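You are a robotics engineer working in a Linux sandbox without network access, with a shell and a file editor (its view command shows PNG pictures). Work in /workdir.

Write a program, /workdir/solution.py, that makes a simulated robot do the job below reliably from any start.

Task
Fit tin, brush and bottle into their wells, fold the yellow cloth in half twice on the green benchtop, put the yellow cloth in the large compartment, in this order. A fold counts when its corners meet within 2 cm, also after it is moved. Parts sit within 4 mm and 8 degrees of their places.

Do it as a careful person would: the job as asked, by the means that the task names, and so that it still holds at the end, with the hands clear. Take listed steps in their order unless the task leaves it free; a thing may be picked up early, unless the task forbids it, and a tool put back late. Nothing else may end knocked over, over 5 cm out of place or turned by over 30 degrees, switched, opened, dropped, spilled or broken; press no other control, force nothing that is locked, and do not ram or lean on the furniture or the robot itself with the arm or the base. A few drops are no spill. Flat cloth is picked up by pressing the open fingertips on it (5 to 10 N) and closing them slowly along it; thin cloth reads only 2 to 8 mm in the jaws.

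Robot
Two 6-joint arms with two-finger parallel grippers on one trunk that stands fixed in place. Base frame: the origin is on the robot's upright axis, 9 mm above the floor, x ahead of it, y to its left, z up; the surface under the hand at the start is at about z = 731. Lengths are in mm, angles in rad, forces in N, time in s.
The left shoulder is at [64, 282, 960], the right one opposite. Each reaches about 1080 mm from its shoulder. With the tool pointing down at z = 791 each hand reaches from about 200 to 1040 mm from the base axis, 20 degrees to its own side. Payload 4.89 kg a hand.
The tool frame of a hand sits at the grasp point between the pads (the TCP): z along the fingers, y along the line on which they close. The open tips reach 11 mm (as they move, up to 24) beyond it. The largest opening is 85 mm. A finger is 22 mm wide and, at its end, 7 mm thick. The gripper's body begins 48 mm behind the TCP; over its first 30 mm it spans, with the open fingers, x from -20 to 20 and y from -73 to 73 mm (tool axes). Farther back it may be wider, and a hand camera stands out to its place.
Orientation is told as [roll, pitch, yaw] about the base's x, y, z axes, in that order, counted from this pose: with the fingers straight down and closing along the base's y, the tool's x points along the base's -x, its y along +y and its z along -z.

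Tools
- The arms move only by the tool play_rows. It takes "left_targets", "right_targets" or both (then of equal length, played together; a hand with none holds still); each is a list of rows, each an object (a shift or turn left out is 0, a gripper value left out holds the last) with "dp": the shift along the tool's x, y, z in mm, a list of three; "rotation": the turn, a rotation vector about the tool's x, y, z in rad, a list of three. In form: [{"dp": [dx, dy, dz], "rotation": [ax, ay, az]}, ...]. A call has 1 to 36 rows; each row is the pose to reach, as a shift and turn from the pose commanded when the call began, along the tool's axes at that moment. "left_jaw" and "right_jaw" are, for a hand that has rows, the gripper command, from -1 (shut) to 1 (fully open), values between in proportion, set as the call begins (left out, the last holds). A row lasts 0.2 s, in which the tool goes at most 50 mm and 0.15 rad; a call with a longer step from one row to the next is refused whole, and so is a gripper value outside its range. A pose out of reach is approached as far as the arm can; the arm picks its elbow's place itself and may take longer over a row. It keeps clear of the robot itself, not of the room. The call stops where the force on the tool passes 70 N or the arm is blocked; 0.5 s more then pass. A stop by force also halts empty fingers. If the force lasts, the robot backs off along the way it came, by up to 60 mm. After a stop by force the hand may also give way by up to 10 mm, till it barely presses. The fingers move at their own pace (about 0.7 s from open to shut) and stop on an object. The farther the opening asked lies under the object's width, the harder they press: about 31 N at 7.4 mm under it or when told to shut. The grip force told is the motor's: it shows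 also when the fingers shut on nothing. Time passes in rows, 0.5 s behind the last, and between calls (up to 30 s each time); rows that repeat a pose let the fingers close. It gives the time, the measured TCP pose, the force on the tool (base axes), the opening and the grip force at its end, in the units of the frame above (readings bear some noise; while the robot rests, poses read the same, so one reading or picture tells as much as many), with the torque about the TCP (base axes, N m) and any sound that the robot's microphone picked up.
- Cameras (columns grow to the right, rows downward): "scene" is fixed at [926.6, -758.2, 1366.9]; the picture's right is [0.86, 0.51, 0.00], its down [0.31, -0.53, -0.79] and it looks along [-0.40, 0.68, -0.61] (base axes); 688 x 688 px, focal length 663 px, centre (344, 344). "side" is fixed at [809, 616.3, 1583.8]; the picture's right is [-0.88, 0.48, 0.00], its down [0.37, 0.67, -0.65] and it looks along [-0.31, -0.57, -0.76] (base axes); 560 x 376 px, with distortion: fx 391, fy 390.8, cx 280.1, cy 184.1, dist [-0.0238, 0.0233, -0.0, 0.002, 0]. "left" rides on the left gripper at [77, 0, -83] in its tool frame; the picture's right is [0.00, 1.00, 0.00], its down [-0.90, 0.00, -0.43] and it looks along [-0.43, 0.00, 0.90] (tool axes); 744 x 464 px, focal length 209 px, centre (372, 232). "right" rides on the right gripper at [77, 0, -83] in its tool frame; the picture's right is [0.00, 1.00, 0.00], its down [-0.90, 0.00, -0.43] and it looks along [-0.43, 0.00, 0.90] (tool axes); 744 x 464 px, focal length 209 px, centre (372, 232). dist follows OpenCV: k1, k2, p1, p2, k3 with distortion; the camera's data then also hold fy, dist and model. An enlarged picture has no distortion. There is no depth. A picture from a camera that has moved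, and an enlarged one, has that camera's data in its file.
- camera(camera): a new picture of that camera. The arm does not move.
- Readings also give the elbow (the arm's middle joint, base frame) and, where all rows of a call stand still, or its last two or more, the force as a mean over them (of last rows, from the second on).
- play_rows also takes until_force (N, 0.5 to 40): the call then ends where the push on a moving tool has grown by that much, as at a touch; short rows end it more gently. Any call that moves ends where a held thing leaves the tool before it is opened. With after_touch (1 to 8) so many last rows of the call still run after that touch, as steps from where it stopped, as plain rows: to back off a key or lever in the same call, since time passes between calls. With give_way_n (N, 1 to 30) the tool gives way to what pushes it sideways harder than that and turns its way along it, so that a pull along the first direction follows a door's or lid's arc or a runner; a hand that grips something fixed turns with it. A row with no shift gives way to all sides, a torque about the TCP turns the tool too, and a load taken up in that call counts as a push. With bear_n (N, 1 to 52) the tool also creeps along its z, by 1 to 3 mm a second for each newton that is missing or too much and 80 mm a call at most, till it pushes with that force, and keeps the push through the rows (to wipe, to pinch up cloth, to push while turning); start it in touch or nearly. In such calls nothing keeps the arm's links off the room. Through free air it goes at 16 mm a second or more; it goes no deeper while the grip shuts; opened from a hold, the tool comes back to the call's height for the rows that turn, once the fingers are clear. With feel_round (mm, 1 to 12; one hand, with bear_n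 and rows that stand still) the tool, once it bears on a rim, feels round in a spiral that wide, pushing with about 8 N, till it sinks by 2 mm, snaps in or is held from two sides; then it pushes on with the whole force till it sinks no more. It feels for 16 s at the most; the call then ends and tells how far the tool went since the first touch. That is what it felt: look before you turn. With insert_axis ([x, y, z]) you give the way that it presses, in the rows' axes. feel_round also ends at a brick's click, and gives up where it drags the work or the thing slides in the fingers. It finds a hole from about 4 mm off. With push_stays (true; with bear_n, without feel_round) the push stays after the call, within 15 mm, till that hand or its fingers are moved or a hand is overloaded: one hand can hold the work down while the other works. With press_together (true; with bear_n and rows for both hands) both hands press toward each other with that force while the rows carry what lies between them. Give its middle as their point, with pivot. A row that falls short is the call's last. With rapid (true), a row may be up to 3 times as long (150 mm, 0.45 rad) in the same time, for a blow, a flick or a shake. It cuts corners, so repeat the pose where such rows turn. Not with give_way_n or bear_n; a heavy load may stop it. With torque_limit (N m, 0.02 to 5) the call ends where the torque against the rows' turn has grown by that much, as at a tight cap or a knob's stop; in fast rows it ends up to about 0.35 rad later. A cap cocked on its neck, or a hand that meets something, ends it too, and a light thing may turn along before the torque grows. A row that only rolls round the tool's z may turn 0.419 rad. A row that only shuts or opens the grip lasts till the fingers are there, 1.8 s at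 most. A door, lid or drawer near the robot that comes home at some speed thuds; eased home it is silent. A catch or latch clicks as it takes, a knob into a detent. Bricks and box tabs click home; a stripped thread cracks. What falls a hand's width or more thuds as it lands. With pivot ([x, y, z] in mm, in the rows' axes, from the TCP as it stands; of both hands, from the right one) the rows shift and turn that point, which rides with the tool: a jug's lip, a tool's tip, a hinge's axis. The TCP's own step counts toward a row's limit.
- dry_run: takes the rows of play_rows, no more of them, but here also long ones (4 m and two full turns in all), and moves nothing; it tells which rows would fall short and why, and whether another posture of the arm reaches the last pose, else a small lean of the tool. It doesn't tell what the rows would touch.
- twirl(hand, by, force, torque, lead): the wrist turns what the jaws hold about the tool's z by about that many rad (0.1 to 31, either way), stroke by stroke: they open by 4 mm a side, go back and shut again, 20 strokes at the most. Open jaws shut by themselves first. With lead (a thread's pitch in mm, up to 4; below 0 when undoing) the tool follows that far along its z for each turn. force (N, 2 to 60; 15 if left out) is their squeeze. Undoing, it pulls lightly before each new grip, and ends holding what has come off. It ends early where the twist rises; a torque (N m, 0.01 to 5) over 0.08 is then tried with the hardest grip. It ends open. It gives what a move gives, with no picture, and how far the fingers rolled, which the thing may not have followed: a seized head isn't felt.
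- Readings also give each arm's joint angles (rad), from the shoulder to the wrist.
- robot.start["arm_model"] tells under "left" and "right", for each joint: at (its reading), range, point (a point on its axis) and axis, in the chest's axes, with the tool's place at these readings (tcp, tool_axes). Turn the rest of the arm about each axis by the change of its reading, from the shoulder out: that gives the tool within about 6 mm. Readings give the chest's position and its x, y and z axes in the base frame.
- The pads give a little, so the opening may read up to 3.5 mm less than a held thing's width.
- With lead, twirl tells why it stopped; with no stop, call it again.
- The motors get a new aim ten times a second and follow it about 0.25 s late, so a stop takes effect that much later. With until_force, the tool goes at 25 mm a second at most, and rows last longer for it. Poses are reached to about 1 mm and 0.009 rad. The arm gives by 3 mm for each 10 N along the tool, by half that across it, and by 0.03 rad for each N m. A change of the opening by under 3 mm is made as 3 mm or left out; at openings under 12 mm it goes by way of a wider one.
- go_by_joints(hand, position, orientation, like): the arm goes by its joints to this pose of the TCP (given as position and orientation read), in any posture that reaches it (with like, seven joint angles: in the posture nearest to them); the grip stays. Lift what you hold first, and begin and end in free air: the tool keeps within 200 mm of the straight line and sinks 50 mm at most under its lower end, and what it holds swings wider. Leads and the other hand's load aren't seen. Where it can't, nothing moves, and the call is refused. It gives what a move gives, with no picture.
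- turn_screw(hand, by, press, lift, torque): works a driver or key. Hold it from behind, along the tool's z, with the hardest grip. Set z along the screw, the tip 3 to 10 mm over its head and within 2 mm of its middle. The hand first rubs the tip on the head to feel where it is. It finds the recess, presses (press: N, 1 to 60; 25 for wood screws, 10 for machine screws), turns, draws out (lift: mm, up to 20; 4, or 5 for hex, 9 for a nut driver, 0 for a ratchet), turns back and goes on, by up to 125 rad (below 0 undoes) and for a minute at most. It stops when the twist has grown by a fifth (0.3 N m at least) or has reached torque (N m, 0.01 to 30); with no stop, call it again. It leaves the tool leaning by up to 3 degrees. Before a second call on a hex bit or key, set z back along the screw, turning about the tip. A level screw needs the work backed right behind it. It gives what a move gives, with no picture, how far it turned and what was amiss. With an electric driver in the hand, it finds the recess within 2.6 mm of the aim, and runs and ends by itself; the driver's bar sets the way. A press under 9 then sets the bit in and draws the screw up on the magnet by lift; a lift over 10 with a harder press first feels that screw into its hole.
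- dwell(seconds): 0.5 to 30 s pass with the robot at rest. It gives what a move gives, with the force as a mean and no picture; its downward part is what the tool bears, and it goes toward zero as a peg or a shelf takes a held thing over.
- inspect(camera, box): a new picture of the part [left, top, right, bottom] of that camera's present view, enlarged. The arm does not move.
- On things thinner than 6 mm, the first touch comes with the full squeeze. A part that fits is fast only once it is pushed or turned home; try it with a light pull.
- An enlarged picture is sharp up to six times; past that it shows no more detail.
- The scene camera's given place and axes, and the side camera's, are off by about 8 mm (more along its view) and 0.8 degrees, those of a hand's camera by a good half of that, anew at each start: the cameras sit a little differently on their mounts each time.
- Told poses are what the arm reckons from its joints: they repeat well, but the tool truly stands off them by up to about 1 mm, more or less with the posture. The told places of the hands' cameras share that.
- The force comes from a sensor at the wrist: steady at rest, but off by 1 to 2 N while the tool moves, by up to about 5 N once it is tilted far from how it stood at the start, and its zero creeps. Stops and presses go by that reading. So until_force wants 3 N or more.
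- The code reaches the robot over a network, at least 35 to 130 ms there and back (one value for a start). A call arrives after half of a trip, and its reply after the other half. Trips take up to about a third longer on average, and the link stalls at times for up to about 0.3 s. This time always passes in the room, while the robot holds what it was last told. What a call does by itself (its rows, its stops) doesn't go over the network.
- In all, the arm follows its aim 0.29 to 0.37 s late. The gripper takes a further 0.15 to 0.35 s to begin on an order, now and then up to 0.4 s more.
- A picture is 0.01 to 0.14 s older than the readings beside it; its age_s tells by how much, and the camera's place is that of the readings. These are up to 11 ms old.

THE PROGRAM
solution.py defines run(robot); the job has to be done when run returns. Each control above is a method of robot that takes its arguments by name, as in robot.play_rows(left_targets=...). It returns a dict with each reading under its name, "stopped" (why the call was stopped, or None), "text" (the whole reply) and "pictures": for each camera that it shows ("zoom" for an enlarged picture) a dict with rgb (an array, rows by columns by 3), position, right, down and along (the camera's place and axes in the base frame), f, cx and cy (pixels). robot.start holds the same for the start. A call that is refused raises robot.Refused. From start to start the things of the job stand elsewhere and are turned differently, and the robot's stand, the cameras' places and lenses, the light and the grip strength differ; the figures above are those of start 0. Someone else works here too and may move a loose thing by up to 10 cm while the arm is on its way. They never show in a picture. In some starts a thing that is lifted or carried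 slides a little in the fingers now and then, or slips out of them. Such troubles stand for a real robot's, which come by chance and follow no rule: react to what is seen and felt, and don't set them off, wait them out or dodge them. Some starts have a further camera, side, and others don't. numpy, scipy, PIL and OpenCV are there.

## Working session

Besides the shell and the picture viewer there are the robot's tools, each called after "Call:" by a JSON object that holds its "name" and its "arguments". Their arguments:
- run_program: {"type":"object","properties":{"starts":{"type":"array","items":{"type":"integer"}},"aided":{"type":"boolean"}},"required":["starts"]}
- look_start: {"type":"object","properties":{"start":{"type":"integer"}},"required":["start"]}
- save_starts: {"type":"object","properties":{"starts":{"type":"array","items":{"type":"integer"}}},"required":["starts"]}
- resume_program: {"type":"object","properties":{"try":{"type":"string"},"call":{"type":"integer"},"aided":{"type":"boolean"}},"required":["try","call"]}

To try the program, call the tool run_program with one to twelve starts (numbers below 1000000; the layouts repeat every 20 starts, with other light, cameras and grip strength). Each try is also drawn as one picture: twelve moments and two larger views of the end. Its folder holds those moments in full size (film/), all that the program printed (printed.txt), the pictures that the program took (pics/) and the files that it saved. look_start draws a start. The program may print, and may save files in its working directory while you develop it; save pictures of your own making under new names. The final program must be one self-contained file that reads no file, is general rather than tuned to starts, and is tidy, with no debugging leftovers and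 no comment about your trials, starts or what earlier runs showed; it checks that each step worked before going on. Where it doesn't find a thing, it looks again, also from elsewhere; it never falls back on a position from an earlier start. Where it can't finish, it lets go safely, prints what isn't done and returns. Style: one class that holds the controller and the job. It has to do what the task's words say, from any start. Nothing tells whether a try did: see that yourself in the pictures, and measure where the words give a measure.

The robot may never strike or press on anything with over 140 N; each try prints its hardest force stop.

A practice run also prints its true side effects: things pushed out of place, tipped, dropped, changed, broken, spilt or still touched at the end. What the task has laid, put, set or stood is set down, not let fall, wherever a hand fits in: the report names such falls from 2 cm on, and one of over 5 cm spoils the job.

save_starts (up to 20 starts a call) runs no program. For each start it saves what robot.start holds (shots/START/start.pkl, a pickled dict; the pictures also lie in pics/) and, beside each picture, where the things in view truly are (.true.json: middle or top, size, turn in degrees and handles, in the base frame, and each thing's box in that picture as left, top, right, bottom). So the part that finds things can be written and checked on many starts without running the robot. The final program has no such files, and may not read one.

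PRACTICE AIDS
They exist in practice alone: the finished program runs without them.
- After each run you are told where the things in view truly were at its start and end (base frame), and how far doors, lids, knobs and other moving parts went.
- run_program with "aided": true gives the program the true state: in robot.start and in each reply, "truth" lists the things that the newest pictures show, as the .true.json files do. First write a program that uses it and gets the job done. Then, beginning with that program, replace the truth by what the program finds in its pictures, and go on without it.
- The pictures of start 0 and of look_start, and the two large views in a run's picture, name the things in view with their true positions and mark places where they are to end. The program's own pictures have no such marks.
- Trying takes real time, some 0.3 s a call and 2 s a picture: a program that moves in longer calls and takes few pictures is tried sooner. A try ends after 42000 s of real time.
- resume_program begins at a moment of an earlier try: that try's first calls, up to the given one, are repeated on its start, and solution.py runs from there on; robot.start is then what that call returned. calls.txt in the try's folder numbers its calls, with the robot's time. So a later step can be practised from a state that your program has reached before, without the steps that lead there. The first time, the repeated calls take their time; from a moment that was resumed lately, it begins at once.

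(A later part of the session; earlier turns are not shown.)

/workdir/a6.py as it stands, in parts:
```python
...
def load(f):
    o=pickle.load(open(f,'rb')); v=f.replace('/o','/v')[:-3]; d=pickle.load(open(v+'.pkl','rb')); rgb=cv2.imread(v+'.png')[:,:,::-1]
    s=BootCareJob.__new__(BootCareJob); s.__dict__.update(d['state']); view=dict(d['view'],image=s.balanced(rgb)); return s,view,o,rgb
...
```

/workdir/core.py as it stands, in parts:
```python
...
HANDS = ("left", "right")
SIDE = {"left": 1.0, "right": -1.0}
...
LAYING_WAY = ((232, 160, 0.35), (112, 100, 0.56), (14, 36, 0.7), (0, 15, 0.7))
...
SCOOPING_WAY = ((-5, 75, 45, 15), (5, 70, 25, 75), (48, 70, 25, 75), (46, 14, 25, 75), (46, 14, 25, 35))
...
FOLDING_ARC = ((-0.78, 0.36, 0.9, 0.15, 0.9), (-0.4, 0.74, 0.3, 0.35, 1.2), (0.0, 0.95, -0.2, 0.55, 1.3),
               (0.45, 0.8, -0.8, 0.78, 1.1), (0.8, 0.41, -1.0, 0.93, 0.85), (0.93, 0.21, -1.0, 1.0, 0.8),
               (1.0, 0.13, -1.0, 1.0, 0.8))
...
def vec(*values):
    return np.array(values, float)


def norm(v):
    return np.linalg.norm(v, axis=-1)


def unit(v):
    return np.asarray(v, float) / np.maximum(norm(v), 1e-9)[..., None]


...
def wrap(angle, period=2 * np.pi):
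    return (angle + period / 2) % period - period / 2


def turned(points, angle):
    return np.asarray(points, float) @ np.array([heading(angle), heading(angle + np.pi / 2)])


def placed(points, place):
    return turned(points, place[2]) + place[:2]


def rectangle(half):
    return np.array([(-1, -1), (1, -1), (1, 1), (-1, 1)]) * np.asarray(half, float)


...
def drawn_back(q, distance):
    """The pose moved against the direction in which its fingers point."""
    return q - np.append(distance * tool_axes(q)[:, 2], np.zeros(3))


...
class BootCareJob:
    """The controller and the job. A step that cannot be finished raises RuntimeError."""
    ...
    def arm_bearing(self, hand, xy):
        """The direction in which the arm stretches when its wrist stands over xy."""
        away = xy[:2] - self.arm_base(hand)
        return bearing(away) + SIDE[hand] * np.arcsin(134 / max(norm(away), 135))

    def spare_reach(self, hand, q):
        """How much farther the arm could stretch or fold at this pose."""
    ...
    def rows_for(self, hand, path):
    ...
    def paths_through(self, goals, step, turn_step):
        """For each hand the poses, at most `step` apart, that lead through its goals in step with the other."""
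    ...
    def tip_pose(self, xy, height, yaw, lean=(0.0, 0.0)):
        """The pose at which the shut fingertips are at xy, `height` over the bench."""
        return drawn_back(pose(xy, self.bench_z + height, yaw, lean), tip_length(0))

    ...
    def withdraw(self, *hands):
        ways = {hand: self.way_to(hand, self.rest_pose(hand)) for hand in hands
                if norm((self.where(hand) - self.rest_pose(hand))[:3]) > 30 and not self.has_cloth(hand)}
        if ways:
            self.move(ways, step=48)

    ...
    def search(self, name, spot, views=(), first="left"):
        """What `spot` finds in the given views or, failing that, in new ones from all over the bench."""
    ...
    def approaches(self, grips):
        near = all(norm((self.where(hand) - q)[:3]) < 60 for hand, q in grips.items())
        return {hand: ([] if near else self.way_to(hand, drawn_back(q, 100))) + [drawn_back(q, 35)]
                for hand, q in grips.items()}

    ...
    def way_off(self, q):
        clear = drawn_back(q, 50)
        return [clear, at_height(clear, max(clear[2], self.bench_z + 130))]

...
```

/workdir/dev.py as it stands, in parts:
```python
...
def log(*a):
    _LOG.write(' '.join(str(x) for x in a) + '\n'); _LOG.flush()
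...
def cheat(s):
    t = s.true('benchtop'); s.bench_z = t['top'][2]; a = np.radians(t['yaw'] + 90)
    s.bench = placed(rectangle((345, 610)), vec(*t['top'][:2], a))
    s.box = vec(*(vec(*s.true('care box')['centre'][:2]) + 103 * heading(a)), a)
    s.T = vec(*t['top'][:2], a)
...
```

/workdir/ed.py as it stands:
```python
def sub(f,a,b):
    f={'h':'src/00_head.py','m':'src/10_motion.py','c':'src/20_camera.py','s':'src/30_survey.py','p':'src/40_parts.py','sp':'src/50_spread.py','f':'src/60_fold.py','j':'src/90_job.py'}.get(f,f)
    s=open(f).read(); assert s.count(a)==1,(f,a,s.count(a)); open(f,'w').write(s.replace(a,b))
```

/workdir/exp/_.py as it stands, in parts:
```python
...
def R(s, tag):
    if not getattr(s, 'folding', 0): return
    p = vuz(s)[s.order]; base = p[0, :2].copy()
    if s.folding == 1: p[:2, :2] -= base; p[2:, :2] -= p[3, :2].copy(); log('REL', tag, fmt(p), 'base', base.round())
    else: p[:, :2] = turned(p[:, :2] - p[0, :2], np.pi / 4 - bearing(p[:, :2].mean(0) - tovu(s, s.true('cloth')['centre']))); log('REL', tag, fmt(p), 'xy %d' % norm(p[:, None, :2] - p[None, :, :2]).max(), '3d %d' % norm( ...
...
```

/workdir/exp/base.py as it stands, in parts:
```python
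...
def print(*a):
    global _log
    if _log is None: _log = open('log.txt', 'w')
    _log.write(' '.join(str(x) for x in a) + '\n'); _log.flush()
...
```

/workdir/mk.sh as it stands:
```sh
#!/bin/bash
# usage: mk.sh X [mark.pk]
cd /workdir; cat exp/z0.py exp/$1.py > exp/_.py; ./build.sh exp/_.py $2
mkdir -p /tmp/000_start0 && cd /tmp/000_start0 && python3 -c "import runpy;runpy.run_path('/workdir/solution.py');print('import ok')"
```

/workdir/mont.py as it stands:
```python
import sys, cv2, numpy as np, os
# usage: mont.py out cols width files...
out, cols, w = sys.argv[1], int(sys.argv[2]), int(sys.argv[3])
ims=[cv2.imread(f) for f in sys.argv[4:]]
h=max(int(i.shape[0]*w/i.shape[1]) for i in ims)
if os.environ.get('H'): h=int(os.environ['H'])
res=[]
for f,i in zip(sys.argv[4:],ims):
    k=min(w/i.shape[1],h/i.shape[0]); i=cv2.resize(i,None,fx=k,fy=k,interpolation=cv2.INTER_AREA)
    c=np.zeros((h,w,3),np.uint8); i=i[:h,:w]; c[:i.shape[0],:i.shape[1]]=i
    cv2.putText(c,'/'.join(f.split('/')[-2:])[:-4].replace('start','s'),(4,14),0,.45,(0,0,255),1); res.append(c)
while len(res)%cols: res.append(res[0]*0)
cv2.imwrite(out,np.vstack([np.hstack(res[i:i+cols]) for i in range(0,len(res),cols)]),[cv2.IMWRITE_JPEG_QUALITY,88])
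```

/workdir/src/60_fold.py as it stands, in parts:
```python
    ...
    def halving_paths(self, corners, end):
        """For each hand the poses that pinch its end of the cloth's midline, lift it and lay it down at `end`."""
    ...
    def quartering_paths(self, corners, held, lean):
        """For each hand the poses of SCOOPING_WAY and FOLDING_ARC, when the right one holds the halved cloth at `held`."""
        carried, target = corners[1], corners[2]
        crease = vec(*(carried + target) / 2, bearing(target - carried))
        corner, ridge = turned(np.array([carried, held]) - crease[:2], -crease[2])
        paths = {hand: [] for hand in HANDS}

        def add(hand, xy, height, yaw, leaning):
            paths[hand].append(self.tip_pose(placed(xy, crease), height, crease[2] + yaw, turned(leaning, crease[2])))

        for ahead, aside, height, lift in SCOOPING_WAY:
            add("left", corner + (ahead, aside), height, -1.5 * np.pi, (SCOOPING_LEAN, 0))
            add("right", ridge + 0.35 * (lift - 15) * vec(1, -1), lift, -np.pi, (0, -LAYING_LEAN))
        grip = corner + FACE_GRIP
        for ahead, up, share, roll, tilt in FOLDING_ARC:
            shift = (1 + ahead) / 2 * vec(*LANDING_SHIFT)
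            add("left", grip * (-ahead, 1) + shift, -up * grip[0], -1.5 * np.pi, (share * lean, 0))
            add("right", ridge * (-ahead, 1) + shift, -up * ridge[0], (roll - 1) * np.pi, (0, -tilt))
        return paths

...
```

```bash
cd /workdir; cut -c1-420 runs/081_start0/log.txt; cd runs/081_start0 && H=260 python3 ../../mont.py ../../view/m.jpg 4 370 r0[2-9].png r1*.png s20.png t2.png t3.png t4.png shut.png
```

```text
SEE [4 745s] (-7 -124 0) (-6 188 9) (-306 190 11) (-318 -111 7) open 1.0 quad [317. 311. 312. 316.] stray 8 [5. 4. 8. 7.]
REL down (0 0 0) (-7 1 13) (3 -3 8) (0 0 7) base [-129.  258.]
W [2.3, 2.9]
REL fold1 (0 0 0) (-7 1 13) (3 -3 8) (0 0 6) base [-129.  258.]
SEE [17 784s] (-129 -50 8) (-136 259 13) (-129 258 0) (-131 -47 6) open 0.52 quad [158. 316. 159. 316.] stray 16 [15.  3.  7.  1.]
corners (-283 -49 0) (-125 -52 0) (-126 264 0) (-285 267 0)
MARK once0 call 17
19 left hand would fall short: row 16, 17, 18, 19 (row 16: joint 6 at its end (1 is at the shoulder); short by 37.0 mm and 0.07 rad; another posture of the arm reaches the last pose)
1 True (0 0 0) (0 0 0) (-8 -1 -3) (-10 -2 -2) | (58 18 11) (54 17 13) [59.6, 2.9]
2 True (0 0 0) (0 0 0) (-9 0 -4) (-15 -2 -1) | (57 48 -19) (49 46 -18) [59.6, 2.9]
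3 True (0 0 0) (0 0 0) (-3 3 19) (1 10 17) | (6 27 -31) (8 23 -21) [59.6, 2.9]
4 True (0 0 0) (0 0 0) (-8 5 20) (-3 11 18) | (2 26 -31) (5 22 -21) [59.6, 2.9]
W [2.3, 2.9] (-8 0 -33) (-1 0 -23)
5 True (0 0 0) (0 0 0) (-19 29 69) (-11 31 63) | (-8 0 -33) (-2 1 -24) [2.3, 2.9]
6 True (0 0 0) (0 0 0) (-18 93 126) (-10 92 120) | (-8 0 -32) (-1 0 -24) [2.3, 2.9]
7 True (0 0 0) (0 0 0) (-18 162 154) (-10 156 149) | (-7 -1 -32) (-2 1 -25) [2.3, 2.9]
8 True (0 0 0) (0 0 0) (-19 234 129) (-10 227 126) | (-8 0 -31) (-1 0 -25) [2.3, 2.9]
   TEXT 50 ['left hand (row 1: joint 6 at its end (1 is at the shoulder); short by 14.0 mm and 0.0']
9 True (0 0 0) (0 0 0) (-19 234 130) (-10 226 127) | (-7 0 -32) (-1 1 -25) [2.3, 2.9]
   TEXT 53 ['left hand (row 2: joint 6 at its end (1 is at the shoulder); short by 15.0 mm and 0.0']
10 True (0 0 0) (0 0 0) (-18 240 119) (-11 233 116) | (-7 0 -32) (-1 1 -25) [2.3, 2.9]
   TEXT 56 ['left hand (row 1: joint 6 at its end (1 is at the shoulder); short by 7.0 mm and 0.01']
11 True (0 0 0) (0 0 0) (-18 244 112) (-10 236 110) | (-7 0 -31) (-1 1 -25) [2.3, 2.9]
REL down (0 0 0) (-7 1 13) (-11 -65 120) (-4 -69 116) xy 70 3d 137 base [-129.  258.]
W [2.3, 2.9]
   TEXT 60 ['left hand (row 2: joint 6 at its end (1 is at the shoulder); short by 18.0 mm and 0.0']
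SEE [64 837s] (-153 257 13) (-136 259 14) (-129 259 0) (-148 242 16) open 0.29 quad [163. 160. 176. 175.] stray 20 [ 3.  2.  6. 20.]
REL fold2 (0 0 0) (-7 1 14) (-24 0 13) (-20 -15 16) xy 25 3d 30 base [-129.  259.]
END 837.2 real 475.89580035209656 cpu 3.684093465
```

View /workdir/view/m.jpg

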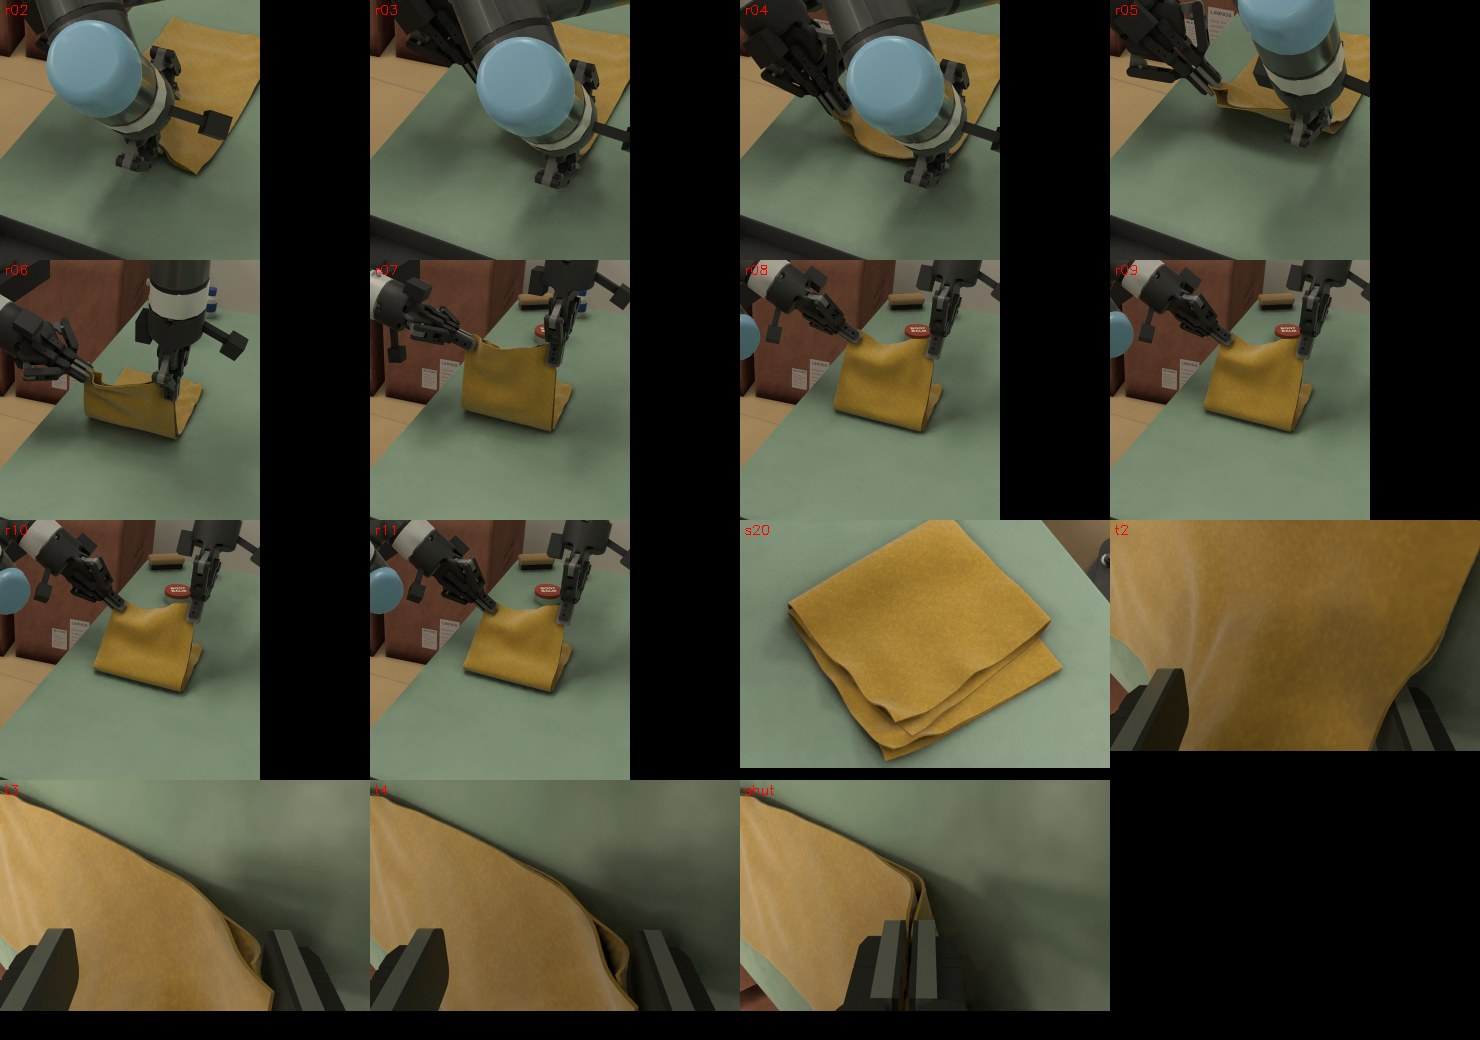

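```bash
cd /workdir && sed -i 's/-1.5 \* np.pi/-np.pi \/ 2/; s/ridge + 0.35 \* (lift - 15) \* vec(1, -1)/ridge + (lift - 15) * vec(0.35, -0.45)/' src/60_fold.py && python3 - <<'E'
from ed import sub
sub('h','((-5, 75, 45, 15), (5, 70, 25, 75), (48, 70, 25, 75), (46, 14, 25, 75), (46, 14, 25, 35))','((-10, 65, 40, 15), (0, 65, 25, 75), (45, 65, 25, 75), (45, 24, 25, 75), (45, 24, 25, 40))')
E
cat exp/m0.py - > exp/g1.py <<'E'
import re
def why(s, paths):
    ap = s.approaches({h: p[0] for h, p in paths.items()})
    P = s.paths_through({h: ap[h] + p + s.way_off(p[-1]) for h, p in paths.items()}, 120, 0.6)
    t = s.robot.dry_run(**{h + "_targets": s.rows_for(h, p[:36]) for h, p in P.items()})['text']
    r = min(s.spare_reach(h, q) for h in HANDS for q in paths[h] + s.way_off(paths[h][-1]))
    out = '%4d ' % r
    for h, row, w, mm in re.findall(r'(left|right) hand would fall short:[^(]*\(row (\d+): (.*?); short by (\d+)', t):
        out += h[0] + row + ('A' if 'other arm' in w else 'B' if 'body' in w else 'S' if 'stretch' in w else 'j' + w[6]) + ' '
    s.N = len(P['left'])
    return out.ljust(19)
@guarded
def run(s):
    cheat(s); s.withdraw(*HANDS)
    a = (-0.25, 0, 0.25, 0.5)[START]
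    log('angle', a, 'y -60..240')
    for x in (440, 480, 520, 560, 600):
        row1, row2 = '', ''
        for y in range(-60, 241, 60):
            end = vec(x, y, a)
            row2 += why(s, s.quartering_paths(placed(rectangle((79, 157)) + (61, 0), end), placed((0, -143), end), 0.7)); n = s.N
            row1 += why(s, s.halving_paths(placed(rectangle((155, 155)) + (110, 0), end), end))
        log(x, 'F2', n, row2); log(x, 'F1', s.N, row1)
E
./mk.sh g1
```

```text
import ok
```

Call:
{"name": "run_program", "arguments": {"starts": [0,1,2,3], "aided": true}}

```text
start 0: the program ran to its end; ended at 8 s after 61 calls; force stops 0; side effects: none; picture: runs/082_start0/film.png
truly, at the start (base frame, mm): red balm tin middle [557.0, 405.0, 743.0], turned 30.0 degrees; boot brush middle [581.0, 296.0, 745.0], turned 75.0 degrees; small oil bottle middle [532.0, 163.0, 764.0], turned -27.0 degrees; yellow cloth middle [764.0, 230.0, 752.0], its own corners [[713.0, 371.0, 736.0], [737.0, 219.0, 731.0], [889.0, 146.0, 731.0], [675.0, 188.0, 731.0]], 28% lying open; green benchtop top [816.0, -4.0, 731.0], turned -86.0 degrees; large compartment top [644.0, -351.0, 735.0], turned -86.0 degrees; black care box middle [684.0, -348.0, 746.0], turned -86.0 degrees
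truly, at the end (base frame, mm): red balm tin middle [557.0, 405.0, 743.0], turned 30.0 degrees; boot brush middle [581.0, 296.0, 745.0], turned 75.0 degrees; small oil bottle middle [532.0, 163.0, 764.0], turned -27.0 degrees; yellow cloth middle [764.0, 230.0, 752.0], its own corners [[713.0, 371.0, 736.0], [737.0, 219.0, 731.0], [889.0, 146.0, 731.0], [675.0, 188.0, 731.0]], 28% lying open; green benchtop top [816.0, -4.0, 731.0], turned -86.0 degrees; large compartment top [644.0, -351.0, 735.0], turned -86.0 degrees

start 1: the program ran to its end; ended at 11 s after 61 calls; force stops 0; side effects: none; picture: runs/082_start1/film.png
truly, at the start (base frame, mm): red balm tin middle [582.0, 324.0, 751.0], turned -137.0 degrees; boot brush middle [585.0, -10.0, 752.0], turned 22.0 degrees; small oil bottle middle [558.0, 186.0, 771.0], turned -73.0 degrees; yellow cloth middle [741.0, 256.0, 756.0], its own corners [[762.0, 378.0, 739.0], [712.0, 272.0, 739.0], [797.0, 130.0, 739.0], [654.0, 283.0, 739.0]], 29% lying open; green benchtop top [836.0, -50.0, 738.0], turned -84.0 degrees; large compartment top [674.0, -402.0, 742.0], turned -84.0 degrees; black care box middle [714.0, -398.0, 753.0], turned -84.0 degrees
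truly, at the end (base frame, mm): red balm tin middle [582.0, 324.0, 751.0], turned -137.0 degrees; boot brush middle [585.0, -10.0, 752.0], turned 22.0 degrees; small oil bottle middle [558.0, 186.0, 771.0], turned -73.0 degrees; yellow cloth middle [741.0, 256.0, 756.0], its own corners [[762.0, 378.0, 739.0], [712.0, 272.0, 739.0], [797.0, 130.0, 739.0], [654.0, 283.0, 739.0]], 29% lying open; green benchtop top [836.0, -50.0, 738.0], turned -84.0 degrees; large compartment top [674.0, -402.0, 742.0], turned -84.0 degrees

start 2: the program ran to its end; ended at 13 s after 61 calls; force stops 0; side effects: none; picture: runs/082_start2/film.png
truly, at the start (base frame, mm): red balm tin middle [628.0, 229.0, 752.0], turned -89.0 degrees; boot brush middle [532.0, -122.0, 753.0], turned -160.0 degrees; small oil bottle middle [511.0, -32.0, 772.0], turned 55.0 degrees; yellow cloth middle [776.0, -64.0, 760.0], its own corners [[734.0, 43.0, 740.0], [759.0, -67.0, 740.0], [892.0, -172.0, 740.0], [702.0, -55.0, 742.0]], 27% lying open; green benchtop top [758.0, -275.0, 739.0], turned -103.0 degrees; large compartment top [494.0, -558.0, 743.0], turned -103.0 degrees; black care box middle [533.0, -567.0, 754.0], turned -103.0 degrees
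truly, at the end (base frame, mm): red balm tin middle [628.0, 229.0, 752.0], turned -89.0 degrees; boot brush middle [532.0, -122.0, 753.0], turned -160.0 degrees; small oil bottle middle [511.0, -32.0, 772.0], turned 55.0 degrees; yellow cloth middle [776.0, -64.0, 760.0], its own corners [[734.0, 43.0, 740.0], [759.0, -67.0, 740.0], [892.0, -172.0, 740.0], [702.0, -55.0, 742.0]], 27% lying open; green benchtop top [758.0, -275.0, 739.0], turned -103.0 degrees; large compartment top [494.0, -558.0, 743.0], turned -103.0 degrees; black care box middle [533.0, -567.0, 754.0], turned -103.0 degrees

start 3: the program ran to its end; ended at 9 s after 61 calls; force stops 0; side effects: none; picture: runs/082_start3/film.png
truly, at the start (base frame, mm): red balm tin middle [546.0, 24.0, 762.0], turned 173.0 degrees; boot brush middle [417.0, 266.0, 764.0], turned 143.0 degrees; small oil bottle middle [392.0, 361.0, 783.0], turned -53.0 degrees; yellow cloth middle [626.0, 223.0, 769.0], its own corners [[606.0, 377.0, 754.0], [635.0, 222.0, 751.0], [730.0, 125.0, 751.0], [541.0, 222.0, 753.0]], 29% lying open; green benchtop top [684.0, -5.0, 750.0], turned -85.0 degrees; large compartment top [521.0, -357.0, 754.0], turned -85.0 degrees; black care box middle [561.0, -353.0, 765.0], turned -85.0 degrees
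truly, at the end (base frame, mm): red balm tin middle [546.0, 24.0, 762.0], turned 173.0 degrees; boot brush middle [417.0, 266.0, 764.0], turned 143.0 degrees; small oil bottle middle [392.0, 361.0, 783.0], turned -53.0 degrees; yellow cloth middle [626.0, 223.0, 769.0], its own corners [[606.0, 377.0, 754.0], [635.0, 222.0, 751.0], [730.0, 125.0, 751.0], [541.0, 222.0, 753.0]], 29% lying open; green benchtop top [684.0, -5.0, 750.0], turned -85.0 degrees; large compartment top [521.0, -357.0, 754.0], turned -85.0 degrees
```

```bash
cd /workdir; for s in 0 1 2 3; do grep -v F1 runs/082_start$s/log.txt | grep -v END | cut -c1-150 | sed 's/   */ | /g'; done;  for s in 0 2; do grep  F1 runs/082_start$s/log.txt | cut -c1-150| sed 's/   */ | /g'; done
```

```text
angle -0.25 y -60..240
440 F2 30 | -25 l9A r7B | 30 l10A r10A | 86 l9A r9A | 141 l12A r13A | 93 l8A r8A | 35 l9A r9A | 
480 F2 30 | -41 l10j3 | 14 l10j3 r10A | 68 l9A r9A | 123 l12A r13A | 80 l10A r10A | 23 l11A r11A | 
520 F2 30 | -58 l10j3 | -3 l10j3 r10A | 49 l9A r9A | 102 l9A r13A | 64 l10A r11A | 9 l9A r9A | 
560 F2 30 | -76 l10j3 | -23 l10j3 r14A | 29 l9A r9A | 80 l9A r13A | 47 l11A r11A | -6 l9A r9A | 
600 F2 30 | -96 l9j3 | -43 l10j3 r14A | 7 l9j3 r9A | 57 l9A r9A | 29 l11A r11A | -23 l11A r9A | 
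angle 0 y -60..240
440 F2 29 | -64 l10j3 r7B | -10 l10j3 r8B | 42 l9A r9A | 94 l9A r9A | 139 l23A r20B | 81 l22A r12A | 
480 F2 29 | -83 l9j3 r8B | -30 l10j3 | 21 l9j3 r9A | 71 l9A r9A | 121 l8A r28A | 69 l13A r12A | 
520 F2 29 -103 l9j3 | -51 l10j3 | -1 l9j3 | 47 l9A r9A | 95 l8A | 56 r29A | 
560 F2 29 -124 l9j3 | -74 l9j3 | -25 l9j3 | 22 l9j3 r9A | 69 l8A r8A | 41 l8A | 
600 F2 29 -147 l9j3 | -98 l9j3 | -49 l9j3 | -3 l9j3 r9A | 42 l9A r9A | 24 l8A | 
angle 0.25 y -60..240
440 F2 29 | -87 l9j3 r8B | -36 l10j3 r21B | 12 l9j3 r20B | 60 l9S r21B | 97 l8A r20B | 117 l22A r21B | 
480 F2 29 -109 l9j3 | -60 l9j3 | -12 l9j3 | 34 l9j3 | 79 l8A r8A | 119 l8A | 
520 F2 29 -133 l9j3 | -84 l9j3 | -38 l9j3 | 7 l9j3 | 50 l8A r8A | 92 l8A r8A | 
560 F2 29 -157 l9j3 | -110 l9j3 | -64 l8j3 | -20 l9j3 | 21 l8j3 r8A | 61 l8A r8A | 
600 F2 29 -182 l9j3 | -136 l9j3 | -92 l8j3 | -49 l9j3 | -8 l9j3 | 29 l8A r8A | 
angle 0.5 y -60..240
440 F2 29 | -95 l9j3 | -49 l9j3 | -16 l9j3 | -7 l8j3 | 10 l29A r27A | 34 l29A r24A | 
480 F2 29 -121 l9j3 | -75 l8j3 | -31 l9j3 | 10 l8j3 | 50 l8j3 | 71 l29A r25A | 
520 F2 29 -147 l9j3 | -103 l9j3 | -60 l8j3 | -20 l9j3 | 18 l8j3 | 54 l8j3 r28A | 
560 F2 29 -174 l8j3 | -131 l9j3 | -90 l8j3 | -50 l8j3 | -13 l8j3 | 21 l8j3 | 
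600 F2 29 -202 l8j3 | -160 l9j3 | -120 l8j3 | -82 l8j3 | -46 l8j3 | -12 l8j3 | 
440 F1 21 -119 r18B | -7 | -83 l19B | -104 l19B | -85 l20B | -121 l18B | 
480 F1 21 | -3 | 23 | -16 | -56 | -47 | -76 l20B | 
520 F1 21 | 24 | 57 | 20 | -8 | -27 | -37 | 
560 F1 21 | 54 | 91 | 58 | 32 | 15 | 8 | 
600 F1 22 | 86 | 115 | 96 | 73 | 58 | 52 | 
440 F1 22 | -82 r19B | -6 | -118 l18B | -181 l18B | -163 l17B | -175 l18B | 
480 F1 22 | -15 | 24 | -3 | -137 l18B | -178 l18B | -199 l19B | 
520 F1 22 | 21 | 57 | 23 | -95 l20B | -127 l19B | -141 l20B | 
560 F1 22 | 59 | 91 | 53 | 14 | -79 l22B | -91 l21B | 
600 F1 22 | 97 | 114 | 85 | 49 | 19 | -3 | 
```

```bash
cd /workdir && cat > kin.py <<'E'
import numpy as np, pickle, re
exec(open('core.py').read())
class Rb: start=pickle.load(open('shots/0/start.pkl','rb'))
J=BootCareJob(Rb)
def axes_of(Q):
    Z=np.zeros(len(Q)); return (Rotation.from_rotvec(np.c_[Q[:,5],-Q[:,4],Z])*Rotation.from_rotvec(np.c_[Z,Z,Q[:,3]])).as_matrix()*[-1,1,-1]
NAMES=['base','sh','upper','elbow','fore','w1','w2','w3','body','knuck','fing','cam']
RAD=np.array([60,60,50,55,38,40,40,40,40,20,14,22.])
def caps(hand,Q):
    S=SIDE[hand]; A=axes_of(Q); z=A[:,:,2]; T=Q[:,:3]; B=vec(60,420*S,960)
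    W3=T-242*z; d=W3-B; r=np.hypot(d[:,0],d[:,1]); ang=np.arctan2(d[:,1],d[:,0])+S*np.arcsin(134/np.maximum(r,135))
    f=np.c_[np.cos(ang),np.sin(ang),0*ang]; n=np.c_[-np.sin(ang),np.cos(ang),0*ang]; up=vec(0,0,1)
    a5=unit(np.cross(n,-z)); W2=W3-100*a5
    o=((W2-B)*f).sum(1); h=W2[:,2]-960; L=np.hypot(o,h); reach=817-L; L=np.clip(L,40,816.9)
    t=np.arctan2(h,o)+np.arccos((425**2+L**2-392**2)/(850*L)); E=B+425*(np.cos(t)[:,None]*f+np.sin(t)[:,None]*up)
    i=-S*n; W1=W2-127*i; Bb=B+0*T
    seg=[(Bb-160*up,Bb+20*up),(B+38*i,B+158*i),(B+138*i,E+138*i-(E-B)*25/425),(E+27*i,E+147*i),(E+7*i,W1),(W1-20*i,W1+120*i),(W2-10*a5,W2+110*a5),(W3-20*z,W3+80*z),(T-142*z,T-95*z),(T-63*z-48*A[:,:,1],T-63*z+48*A[:,:,1]),(T-50*z,T+10*z),(T+A@vec(77,0,-83),T+A@vec(82,0,-100))]
    # wrist roll from straight
    x=-A[:,:,0]; j6=np.arctan2((np.cross(a5,x)*-z).sum(1),(a5*x).sum(1)); rough=Q[:,3]-ang; j6=rough+wrap(j6-rough)
    return np.array(seg).transpose(2,0,1,3),reach,j6,np.arcsin(abs((n*z).sum(1)))
def segd(P,Q):
    p,u=P[...,0,:],P[...,1,:]-P[...,0,:]; q,v=Q[...,0,:],Q[...,1,:]-Q[...,0,:]; w=p-q
    a,b,c,d,e=(u*u).sum(-1),(u*v).sum(-1),(v*v).sum(-1),(u*w).sum(-1),(v*w).sum(-1)
    s=np.clip((b*e-c*d)/np.maximum(a*c-b*b,1e-6),0,1); t=np.clip((b*s+e)/c,0,1); s=np.clip((b*t-d)/a,0,1)
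    return norm(w+s[...,None]*u-t[...,None]*v)
SELF=[(i,j) for i in (0,1,2) for j in range(5,12)]+[(4,j) for j in range(7,12)]
def clear(paths,dense=2,detail=False):
    Q={}
    for h in HANDS:
        p=np.array(paths[h]); t=np.linspace(0,len(p)-1,(len(p)-1)*dense+1); Q[h]=np.array([np.interp(t,np.arange(len(p)),c) for c in p.T]).T
    (L,rl,jl,sl),(R,rr,jr,sr)=caps('left',Q['left']),caps('right',Q['right'])
    D=segd(L[:,:,None],R[:,None])-RAD[:,None]-RAD
    I,K=np.array(SELF).T
    S=[segd(C[:,I],C[:,K])-RAD[I]-RAD[K] for C in (L,R)]
    out=dict(arm=D.min(),sl=S[0].min(),sr=S[1].min(),rl=rl.min(),rr=rr.min(),jl=(3.05-abs(jl).max())*200,jr=(3.05-abs(jr).max())*200,sing=(1.4-max(sl.max(),sr.max()))*200)
    if detail:
        k=np.unravel_index(D.argmin(),D.shape); out['who']=f'{k[0]/dense}:{NAMES[k[1]]}-{NAMES[k[2]]}'
        out['self']=[f'{k[0]/dense}:'+'-'.join(NAMES[i] for i in SELF[k[1]]) for k in (np.unravel_index(x.argmin(),x.shape) for x in S)]
    return out
def full(paths): return {h:[drawn_back(p[0],100),drawn_back(p[0],35)]+p+J.way_off(p[-1]) for h,p in paths.items()}
if __name__=='__main__':
    rows=[]
    for st,(a,z) in enumerate(zip((-0.25,0,0.25,0.5),(731,738,739,750))):
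        J.bench_z=z
        for l in open(f'runs/082_start{st}/log.txt'):
            m=re.match(r'(\d+) (F.) \d\d (.*)',l)
            if not m: continue
            for k,y in enumerate(range(-60,241,60)):
                end=vec(int(m[1]),y,a); txt=m[3][19*k+5:19*k+19].strip()
                p=J.quartering_paths(placed(rectangle((79,157))+(61,0),end),placed((0,-143),end),0.7) if m[2]=='F2' else J.halving_paths(placed(rectangle((155,155))+(110,0),end),end)
                rows.append((m[2],end,txt,clear(full(p),detail=True)))
    ok=[r for r in rows if r[3]['rl']>0]
    print('arm', [(round(r[3]['arm']),r[3]['who'],r[2]) for r in sorted(ok,key=lambda r:-r[3]['arm']) if r[0]=='F2'][:22])
    print('reach',[(round(r[3]['rl']),'j3' in r[2] or 'S' in r[2]) for r in sorted(rows,key=lambda r:r[3]['rl']) if -5<r[3]['rl']<70])
    for h in 'lr': print('self',h,[(round(r[3]['s'+h]),r[3]['self'][h=='r'],bool(re.search(h+r'\d+B',r[2]))) for r in sorted(rows,key=lambda r:r[3]['s'+h]) if -15<r[3]['s'+h]<45 or r[3]['s'+h]>0 and re.search(h+r'\d+B',r[2])][:30])
E
python3 kin.py
```

```text
arm [(21, '3.5:w2-w1', 'l8A'), (18, '0.0:elbow-w3', 'l8A'), (13, '15.0:upper-w2', 'r29A'), (8, '3.0:fore-w2', 'l8A'), (-6, '15.0:upper-w3', 'l8A r28A'), (-7, '3.5:w2-w1', 'l9A r9A'), (-10, '14.5:sh-w2', 'l8A r8A'), (-10, '13.0:sh-w2', 'l29A r27A'), (-12, '3.5:w2-w1', 'l9A r13A'), (-16, '15.0:upper-w3', 'l9A r9A'), (-16, '3.5:w2-w1', 'l9A r13A'), (-18, '0.0:elbow-w3', 'l9A r9A'), (-19, '0.0:elbow-w3', 'l9A r9A'), (-20, '14.0:sh-w3', 'l8A r8A'), (-20, '0.0:elbow-w3', 'l8A r8A'), (-20, '0.0:elbow-w3', 'l9A r9A'), (-21, '3.5:w2-w1', 'l12A r13A'), (-25, '14.5:sh-w2', 'l13A r12A'), (-26, '3.5:w2-w1', 'l12A r13A'), (-26, '4.0:w2-w1', 'l11A r11A'), (-29, '14.0:sh-w3', 'l29A r25A'), (-30, '4.0:w2-w1', 'l11A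 r11A')]
reach [(-3, True), (0, False), (5, False), (14, False), (14, False), (14, False), (17, False), (17, False), (18, False), (23, False), (33, False), (34, False), (35, False), (35, False), (37, False), (42, False), (44, False), (54, False), (54, False), (63, False), (64, False), (65, False), (65, False)]
self l [(-9, '9.0:upper-w3', True), (-5, '9.5:sh-w2', True), (2, '9.5:sh-w2', True), (4, '9.5:sh-w2', True), (16, '9.0:upper-w3', True), (18, '9.5:sh-w2', True), (25, '9.0:upper-w3', True), (26, '9.5:sh-w2', True), (27, '9.5:sh-w2', True), (28, '9.5:sh-w2', True), (29, '10.0:sh-w2', True), (32, '10.0:sh-w2', True), (34, '9.0:upper-w3', True), (36, '9.5:sh-w2', True), (36, '9.0:fore-cam', False), (36, '9.0:fore-cam', False), (36, '7.0:fore-cam', False), (36, '7.0:fore-cam', False), (36, '8.0:fore-cam', False), (36, '8.0:fore-cam', False), (36, '9.0:fore-cam', False), (36, '7.0:fore-cam', False), (36, '9.0:fore-cam', False), (36, '7.0:fore-cam', False), (37, '9.0:fore-cam', False), (37, '9.0:fore-cam', False), (37, '7.0:fore-cam', False), (37, '9.0:fore-cam', False), (38, '9.0:fore-cam', False), (38, '7.0:fore-cam', False)]
self r [(19, '10.0:fore-cam', False), (19, '10.0:fore-cam', False), (19, '10.0:fore-cam', False), (19, '10.0:fore-cam', False), (19, '10.0:fore-cam', False), (19, '10.0:fore-cam', False), (19, '10.0:fore-cam', False), (19, '10.0:fore-cam', False), (19, '10.0:fore-cam', False), (19, '10.0:fore-cam', False), (19, '10.0:fore-cam', False), (19, '10.0:fore-cam', True), (20, '10.0:fore-cam', False), (20, '10.0:fore-cam', False), (20, '10.0:fore-cam', False), (20, '10.0:fore-cam', False), (20, '10.0:fore-cam', False), (20, '10.0:fore-cam', False), (20, '10.0:fore-cam', False), (20, '10.0:fore-cam', True), (21, '10.0:fore-cam', False), (21, '10.0:fore-cam',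 False), (21, '10.0:fore-cam', False), (21, '10.0:fore-cam', False), (21, '10.0:fore-cam', False), (21, '10.0:fore-cam', True), (21, '10.0:fore-cam', False), (21, '10.0:fore-cam', False), (21, '10.0:fore-cam', False), (21, '10.0:fore-cam', False)]
```

```bash
cd /workdir && sed -i 's/+\[(4,j) for j in range(7,12)\]//' kin.py && cat > scan.py <<'E'
from kin import *
import sys
J.bench_z=735
def tp(place,side,xy,h,yaw,lean):
    m=vec(1,side); return J.tip_pose(placed(m*xy,place),h,place[2]+side*yaw,turned(m*lean,place[2]))
def unw(hand,path):
    p=np.array(path); b=np.array([J.arm_bearing(hand,drawn_back(q,242)) for q in p]); d=p[:,3]-b; mid=(d.max()+d.min())/2; p[:,3]+=wrap(mid)-mid; return list(p)
def f1(place,side,lyaw,k=1,run=1):
    # frame: x = way, y = toward the hems, origin: middle of the held line
    return {h:unw(h,[tp(place,side,(e*140,a*run),z,np.pi if h=='right' else lyaw,(0,l*(k if h=='left' else 1))) for a,z,l in LAYING_WAY]) for h,e in (('left',1),('right',-1))}
def f2(place,side,lyaw,ls=0.8,le=0.7,splay=0,tw=0):
    L,Rr=[],[]; c=vec(-157,140); r=vec(-143,0)
    for a,b,z,lift in SCOOPING_WAY:
        L.append(tp(place,side,c+(a,-b),z,lyaw,(ls,-splay))); Rr.append(tp(place,side,r+(lift-15)*vec(.35,.45),lift,np.pi,(0,0.7 if lift<20 else 0.95)))
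    g=c+(20,-14)
    for a,u,sh,roll,tilt in FOLDING_ARC:
        L.append(tp(place,side,g*(-a,1),-u*g[0],lyaw+tw*roll,(sh*(ls if sh>0 else le),-splay))); Rr.append(tp(place,side,r*(-a,1),-u*r[0],(1-roll)*np.pi,(0,tilt)))
    return dict(left=unw('left',L),right=unw('right',Rr))
NEED=dict(arm=35,sl=40,sr=40,rl=5,rr=5,jl=5,jr=5,sing=0)
def marg(p):
    c=clear(p,dense=1); k=min(NEED,key=lambda k:c[k]-NEED[k]); return c[k]-NEED[k],k
def off(p): return {h:q+[drawn_back(q[-1],50)] for h,q in p.items()}
if __name__=='__main__':
  out={}
  for side,ways in ((1,(-20,0,20,40,60,80)),(-1,(90,110,130,150,170,190))):
    for w in ways:
        for x in range(480,761,40):
            for y in range(-60,301,40):
                pl=vec(x,y,np.radians(w))
                out[side,w,x,y]=(max(marg(off(f1(pl,side,ly)))+(ly,) for ly in (0,np.pi)),*[marg(off(f2(pl,side,ly))) for ly in (np.pi/2,-np.pi/2)])
  pickle.dump(out,open('scan.pk','wb'))
  for side,ways in ((1,(-20,0,20,40,60,80)),(-1,(90,110,130,150,170,190))):
    print('side',side,ways)
    for x in range(480,761,40):
        def ch(o):
            i,u=o[1][0]>0,o[2][0]>0; c='b' if i and u else 'i' if i else 'o' if u else '.'
            return (c.upper() if c!='.' else '1') if o[0][0]>0 else c
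        print(x,'   '.join(''.join(ch(out[side,w,x,y]) for y in range(-60,301,40)) for w in ways))
E
time python3 scan.py
```

```text
side 1 (-20, 0, 20, 40, 60, 80)
480 1111......   oOOO1111..   .....O111.   ..........   111111....   111111111.
520 111.......   .OOO1111..   ......O111   ..........   11111111..   1111111111
560 11........   .1OOO111..   ......OO11   ..........   111111111.   1111111111
600 ..........   ..111111..   ......oO11   ..........   .111111111   1111111111
640 ..........   ....111...   .......111   ..........   ...1111111   11111111..
680 ..........   .....11...   ........1.   ..........   ......1111   ...111....
720 ..........   ..........   ..........   ..........   ..........   ..........
760 ..........   ..........   ..........   ..........   ..........   ..........
side -1 (90, 110, 130, 150, 170, 190)
480 111111....   111111....   11111111..   1111111...   111111....   111O11....
520 11111111..   11111111..   1111111...   111111....   11111.....   1111O.....
560 1111111111   11111111..   111111....   11111...o.   1111......   1111o.....
600 1111111111   1111111...   11111.....   111.......   111.......   111.......
640 111111111.   111111....   111.......   11........   1.........   11........
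680 1111111...   1111......   1.........   ..........   ..........   1.........
720 11111.....   11........   ..........   ..........   ..........   ..........
760 .11.......   ..........   ..........   ..........   ..........   ..........
real	0m9.630s
user	0m9.420s
sys	0m0.123s
```

```bash
cd /workdir && cat > scan2.py <<'E'
from scan import *
def show(c): return ' '.join(f'{k}={v:.0f}' if not isinstance(v,(str,list)) else str(v) for k,v in c.items())
print('known',show(clear(off(f2(vec(540,88,1.64),-1,-np.pi/2)),detail=True)))
for w,x,y in ((0,560,60),(0,640,60),(0,640,140),(20,600,100),(20,640,180),(40,600,140),(40,600,220),(60,600,180),(80,620,180)):
    for ly in (-np.pi/2,np.pi/2): print(w,x,y,'%.1f'%ly,show(clear(off(f2(vec(x,y,np.radians(w)),1,ly)),detail=True)))
for w,x,y in ((90,520,120),(110,520,180),(130,520,220),(150,560,220),(170,580,140),(190,600,140)):
    for ly in (-np.pi/2,): print(w,x,y,'%.1f'%ly,show(clear(off(f2(vec(x,y,np.radians(w)),-1,ly)),detail=True)))
E
python3 scan2.py
```

```text
known arm=37 sl=270 sr=205 rl=9 rr=213 jl=-68 jr=220 sing=123 2.0:knuck-fing ['11.5:upper-w2', '4.0:upper-w3']
0 560 60 -1.6 arm=37 sl=101 sr=212 rl=25 rr=220 jl=314 jr=89 sing=30 2.0:knuck-fing ['3.0:upper-w3', '4.0:upper-w2']
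0 560 60 1.6 arm=31 sl=101 sr=212 rl=25 rr=220 jl=194 jr=89 sing=30 2.0:cam-fing ['3.0:upper-w3', '4.0:upper-w2']
0 640 60 -1.6 arm=37 sl=149 sr=251 rl=-52 rr=146 jl=312 jr=74 sing=28 2.0:knuck-fing ['0.0:upper-w3', '4.0:upper-w2']
0 640 60 1.6 arm=31 sl=149 sr=251 rl=-52 rr=146 jl=219 jr=74 sing=28 2.0:cam-fing ['0.0:upper-w3', '4.0:upper-w2']
0 640 140 -1.6 arm=37 sl=89 sr=278 rl=-36 rr=110 jl=299 jr=105 sing=43 2.0:knuck-fing ['0.0:upper-w3', '0.0:upper-w2']
0 640 140 1.6 arm=31 sl=89 sr=278 rl=-36 rr=110 jl=255 jr=105 sing=43 2.0:cam-fing ['0.0:upper-w3', '0.0:upper-w2']
20 600 100 -1.6 arm=37 sl=145 sr=258 rl=78 rr=92 jl=341 jr=-40 sing=25 2.0:knuck-fing ['5.0:upper-w2', '0.0:upper-w2']
20 600 100 1.6 arm=31 sl=145 sr=258 rl=78 rr=92 jl=98 jr=-40 sing=25 2.0:cam-fing ['5.0:upper-w2', '0.0:upper-w2']
20 640 180 -1.6 arm=37 sl=127 sr=289 rl=42 rr=16 jl=326 jr=-4 sing=20 2.0:knuck-fing ['5.0:upper-w2', '0.0:upper-w2']
20 640 180 1.6 arm=31 sl=127 sr=289 rl=42 rr=16 jl=151 jr=-4 sing=20 2.0:cam-fing ['5.0:upper-w2', '0.0:upper-w2']
40 600 140 -1.6 arm=37 sl=183 sr=287 rl=182 rr=-7 jl=369 jr=-143 sing=60 2.0:knuck-fing ['5.0:upper-w2', '0.0:upper-w2']
40 600 140 1.6 arm=31 sl=183 sr=287 rl=182 rr=-7 jl=-12 jr=-143 sing=60 2.0:cam-fing ['5.0:upper-w2', '0.0:upper-w2']
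40 600 220 -1.6 arm=37 sl=133 sr=294 rl=172 rr=-49 jl=351 jr=-111 sing=46 2.0:knuck-fing ['5.0:upper-w2', '0.0:upper-w2']
40 600 220 1.6 arm=31 sl=133 sr=294 rl=172 rr=-49 jl=24 jr=-111 sing=46 2.0:cam-fing ['5.0:upper-w2', '0.0:upper-w2']
60 600 180 -1.6 arm=37 sl=216 sr=298 rl=294 rr=-100 jl=398 jr=-211 sing=104 2.0:knuck-fing ['6.0:upper-w2', '0.0:upper-w2']
60 600 180 1.6 arm=31 sl=216 sr=298 rl=294 rr=-100 jl=-100 jr=-211 sing=104 2.0:cam-fing ['6.0:upper-w2', '0.0:upper-w2']
80 620 180 -1.6 arm=19 sl=222 sr=308 rl=197 rr=-167 jl=449 jr=-264 sing=145 5.0:w3-elbow ['8.5:upper-w2', '0.0:upper-w2']
80 620 180 1.6 arm=19 sl=222 sr=308 rl=197 rr=-167 jl=-169 jr=-264 sing=145 5.0:w3-elbow ['8.5:upper-w2', '0.0:upper-w2']
90 520 120 -1.6 arm=37 sl=271 sr=222 rl=60 rr=179 jl=-95 jr=188 sing=95 2.0:knuck-fing ['10.5:upper-w2', '4.0:upper-w3']
110 520 180 -1.6 arm=19 sl=212 sr=218 rl=49 rr=195 jl=-69 jr=255 sing=140 12.0:sh-w3 ['11.5:upper-w2', '6.0:upper-w3']
130 520 220 -1.6 arm=37 sl=122 sr=215 rl=39 rr=230 jl=-38 jr=308 sing=140 2.0:knuck-fing ['12.0:upper-w2', '7.0:upper-w3']
150 560 220 -1.6 arm=37 sl=38 sr=221 rl=-8 rr=226 jl=49 jr=270 sing=146 2.0:knuck-fing ['12.0:upper-w2', '7.0:upper-w3']
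170 580 140 -1.6 arm=37 sl=4 sr=240 rl=-32 rr=190 jl=239 jr=161 sing=80 2.0:knuck-fing ['12.0:sh-w2', '12.0:upper-w2']
190 600 140 -1.6 arm=37 sl=62 sr=250 rl=3 rr=103 jl=317 jr=36 sing=24 2.0:knuck-fing ['12.0:sh-w2', '12.0:upper-w2']
```

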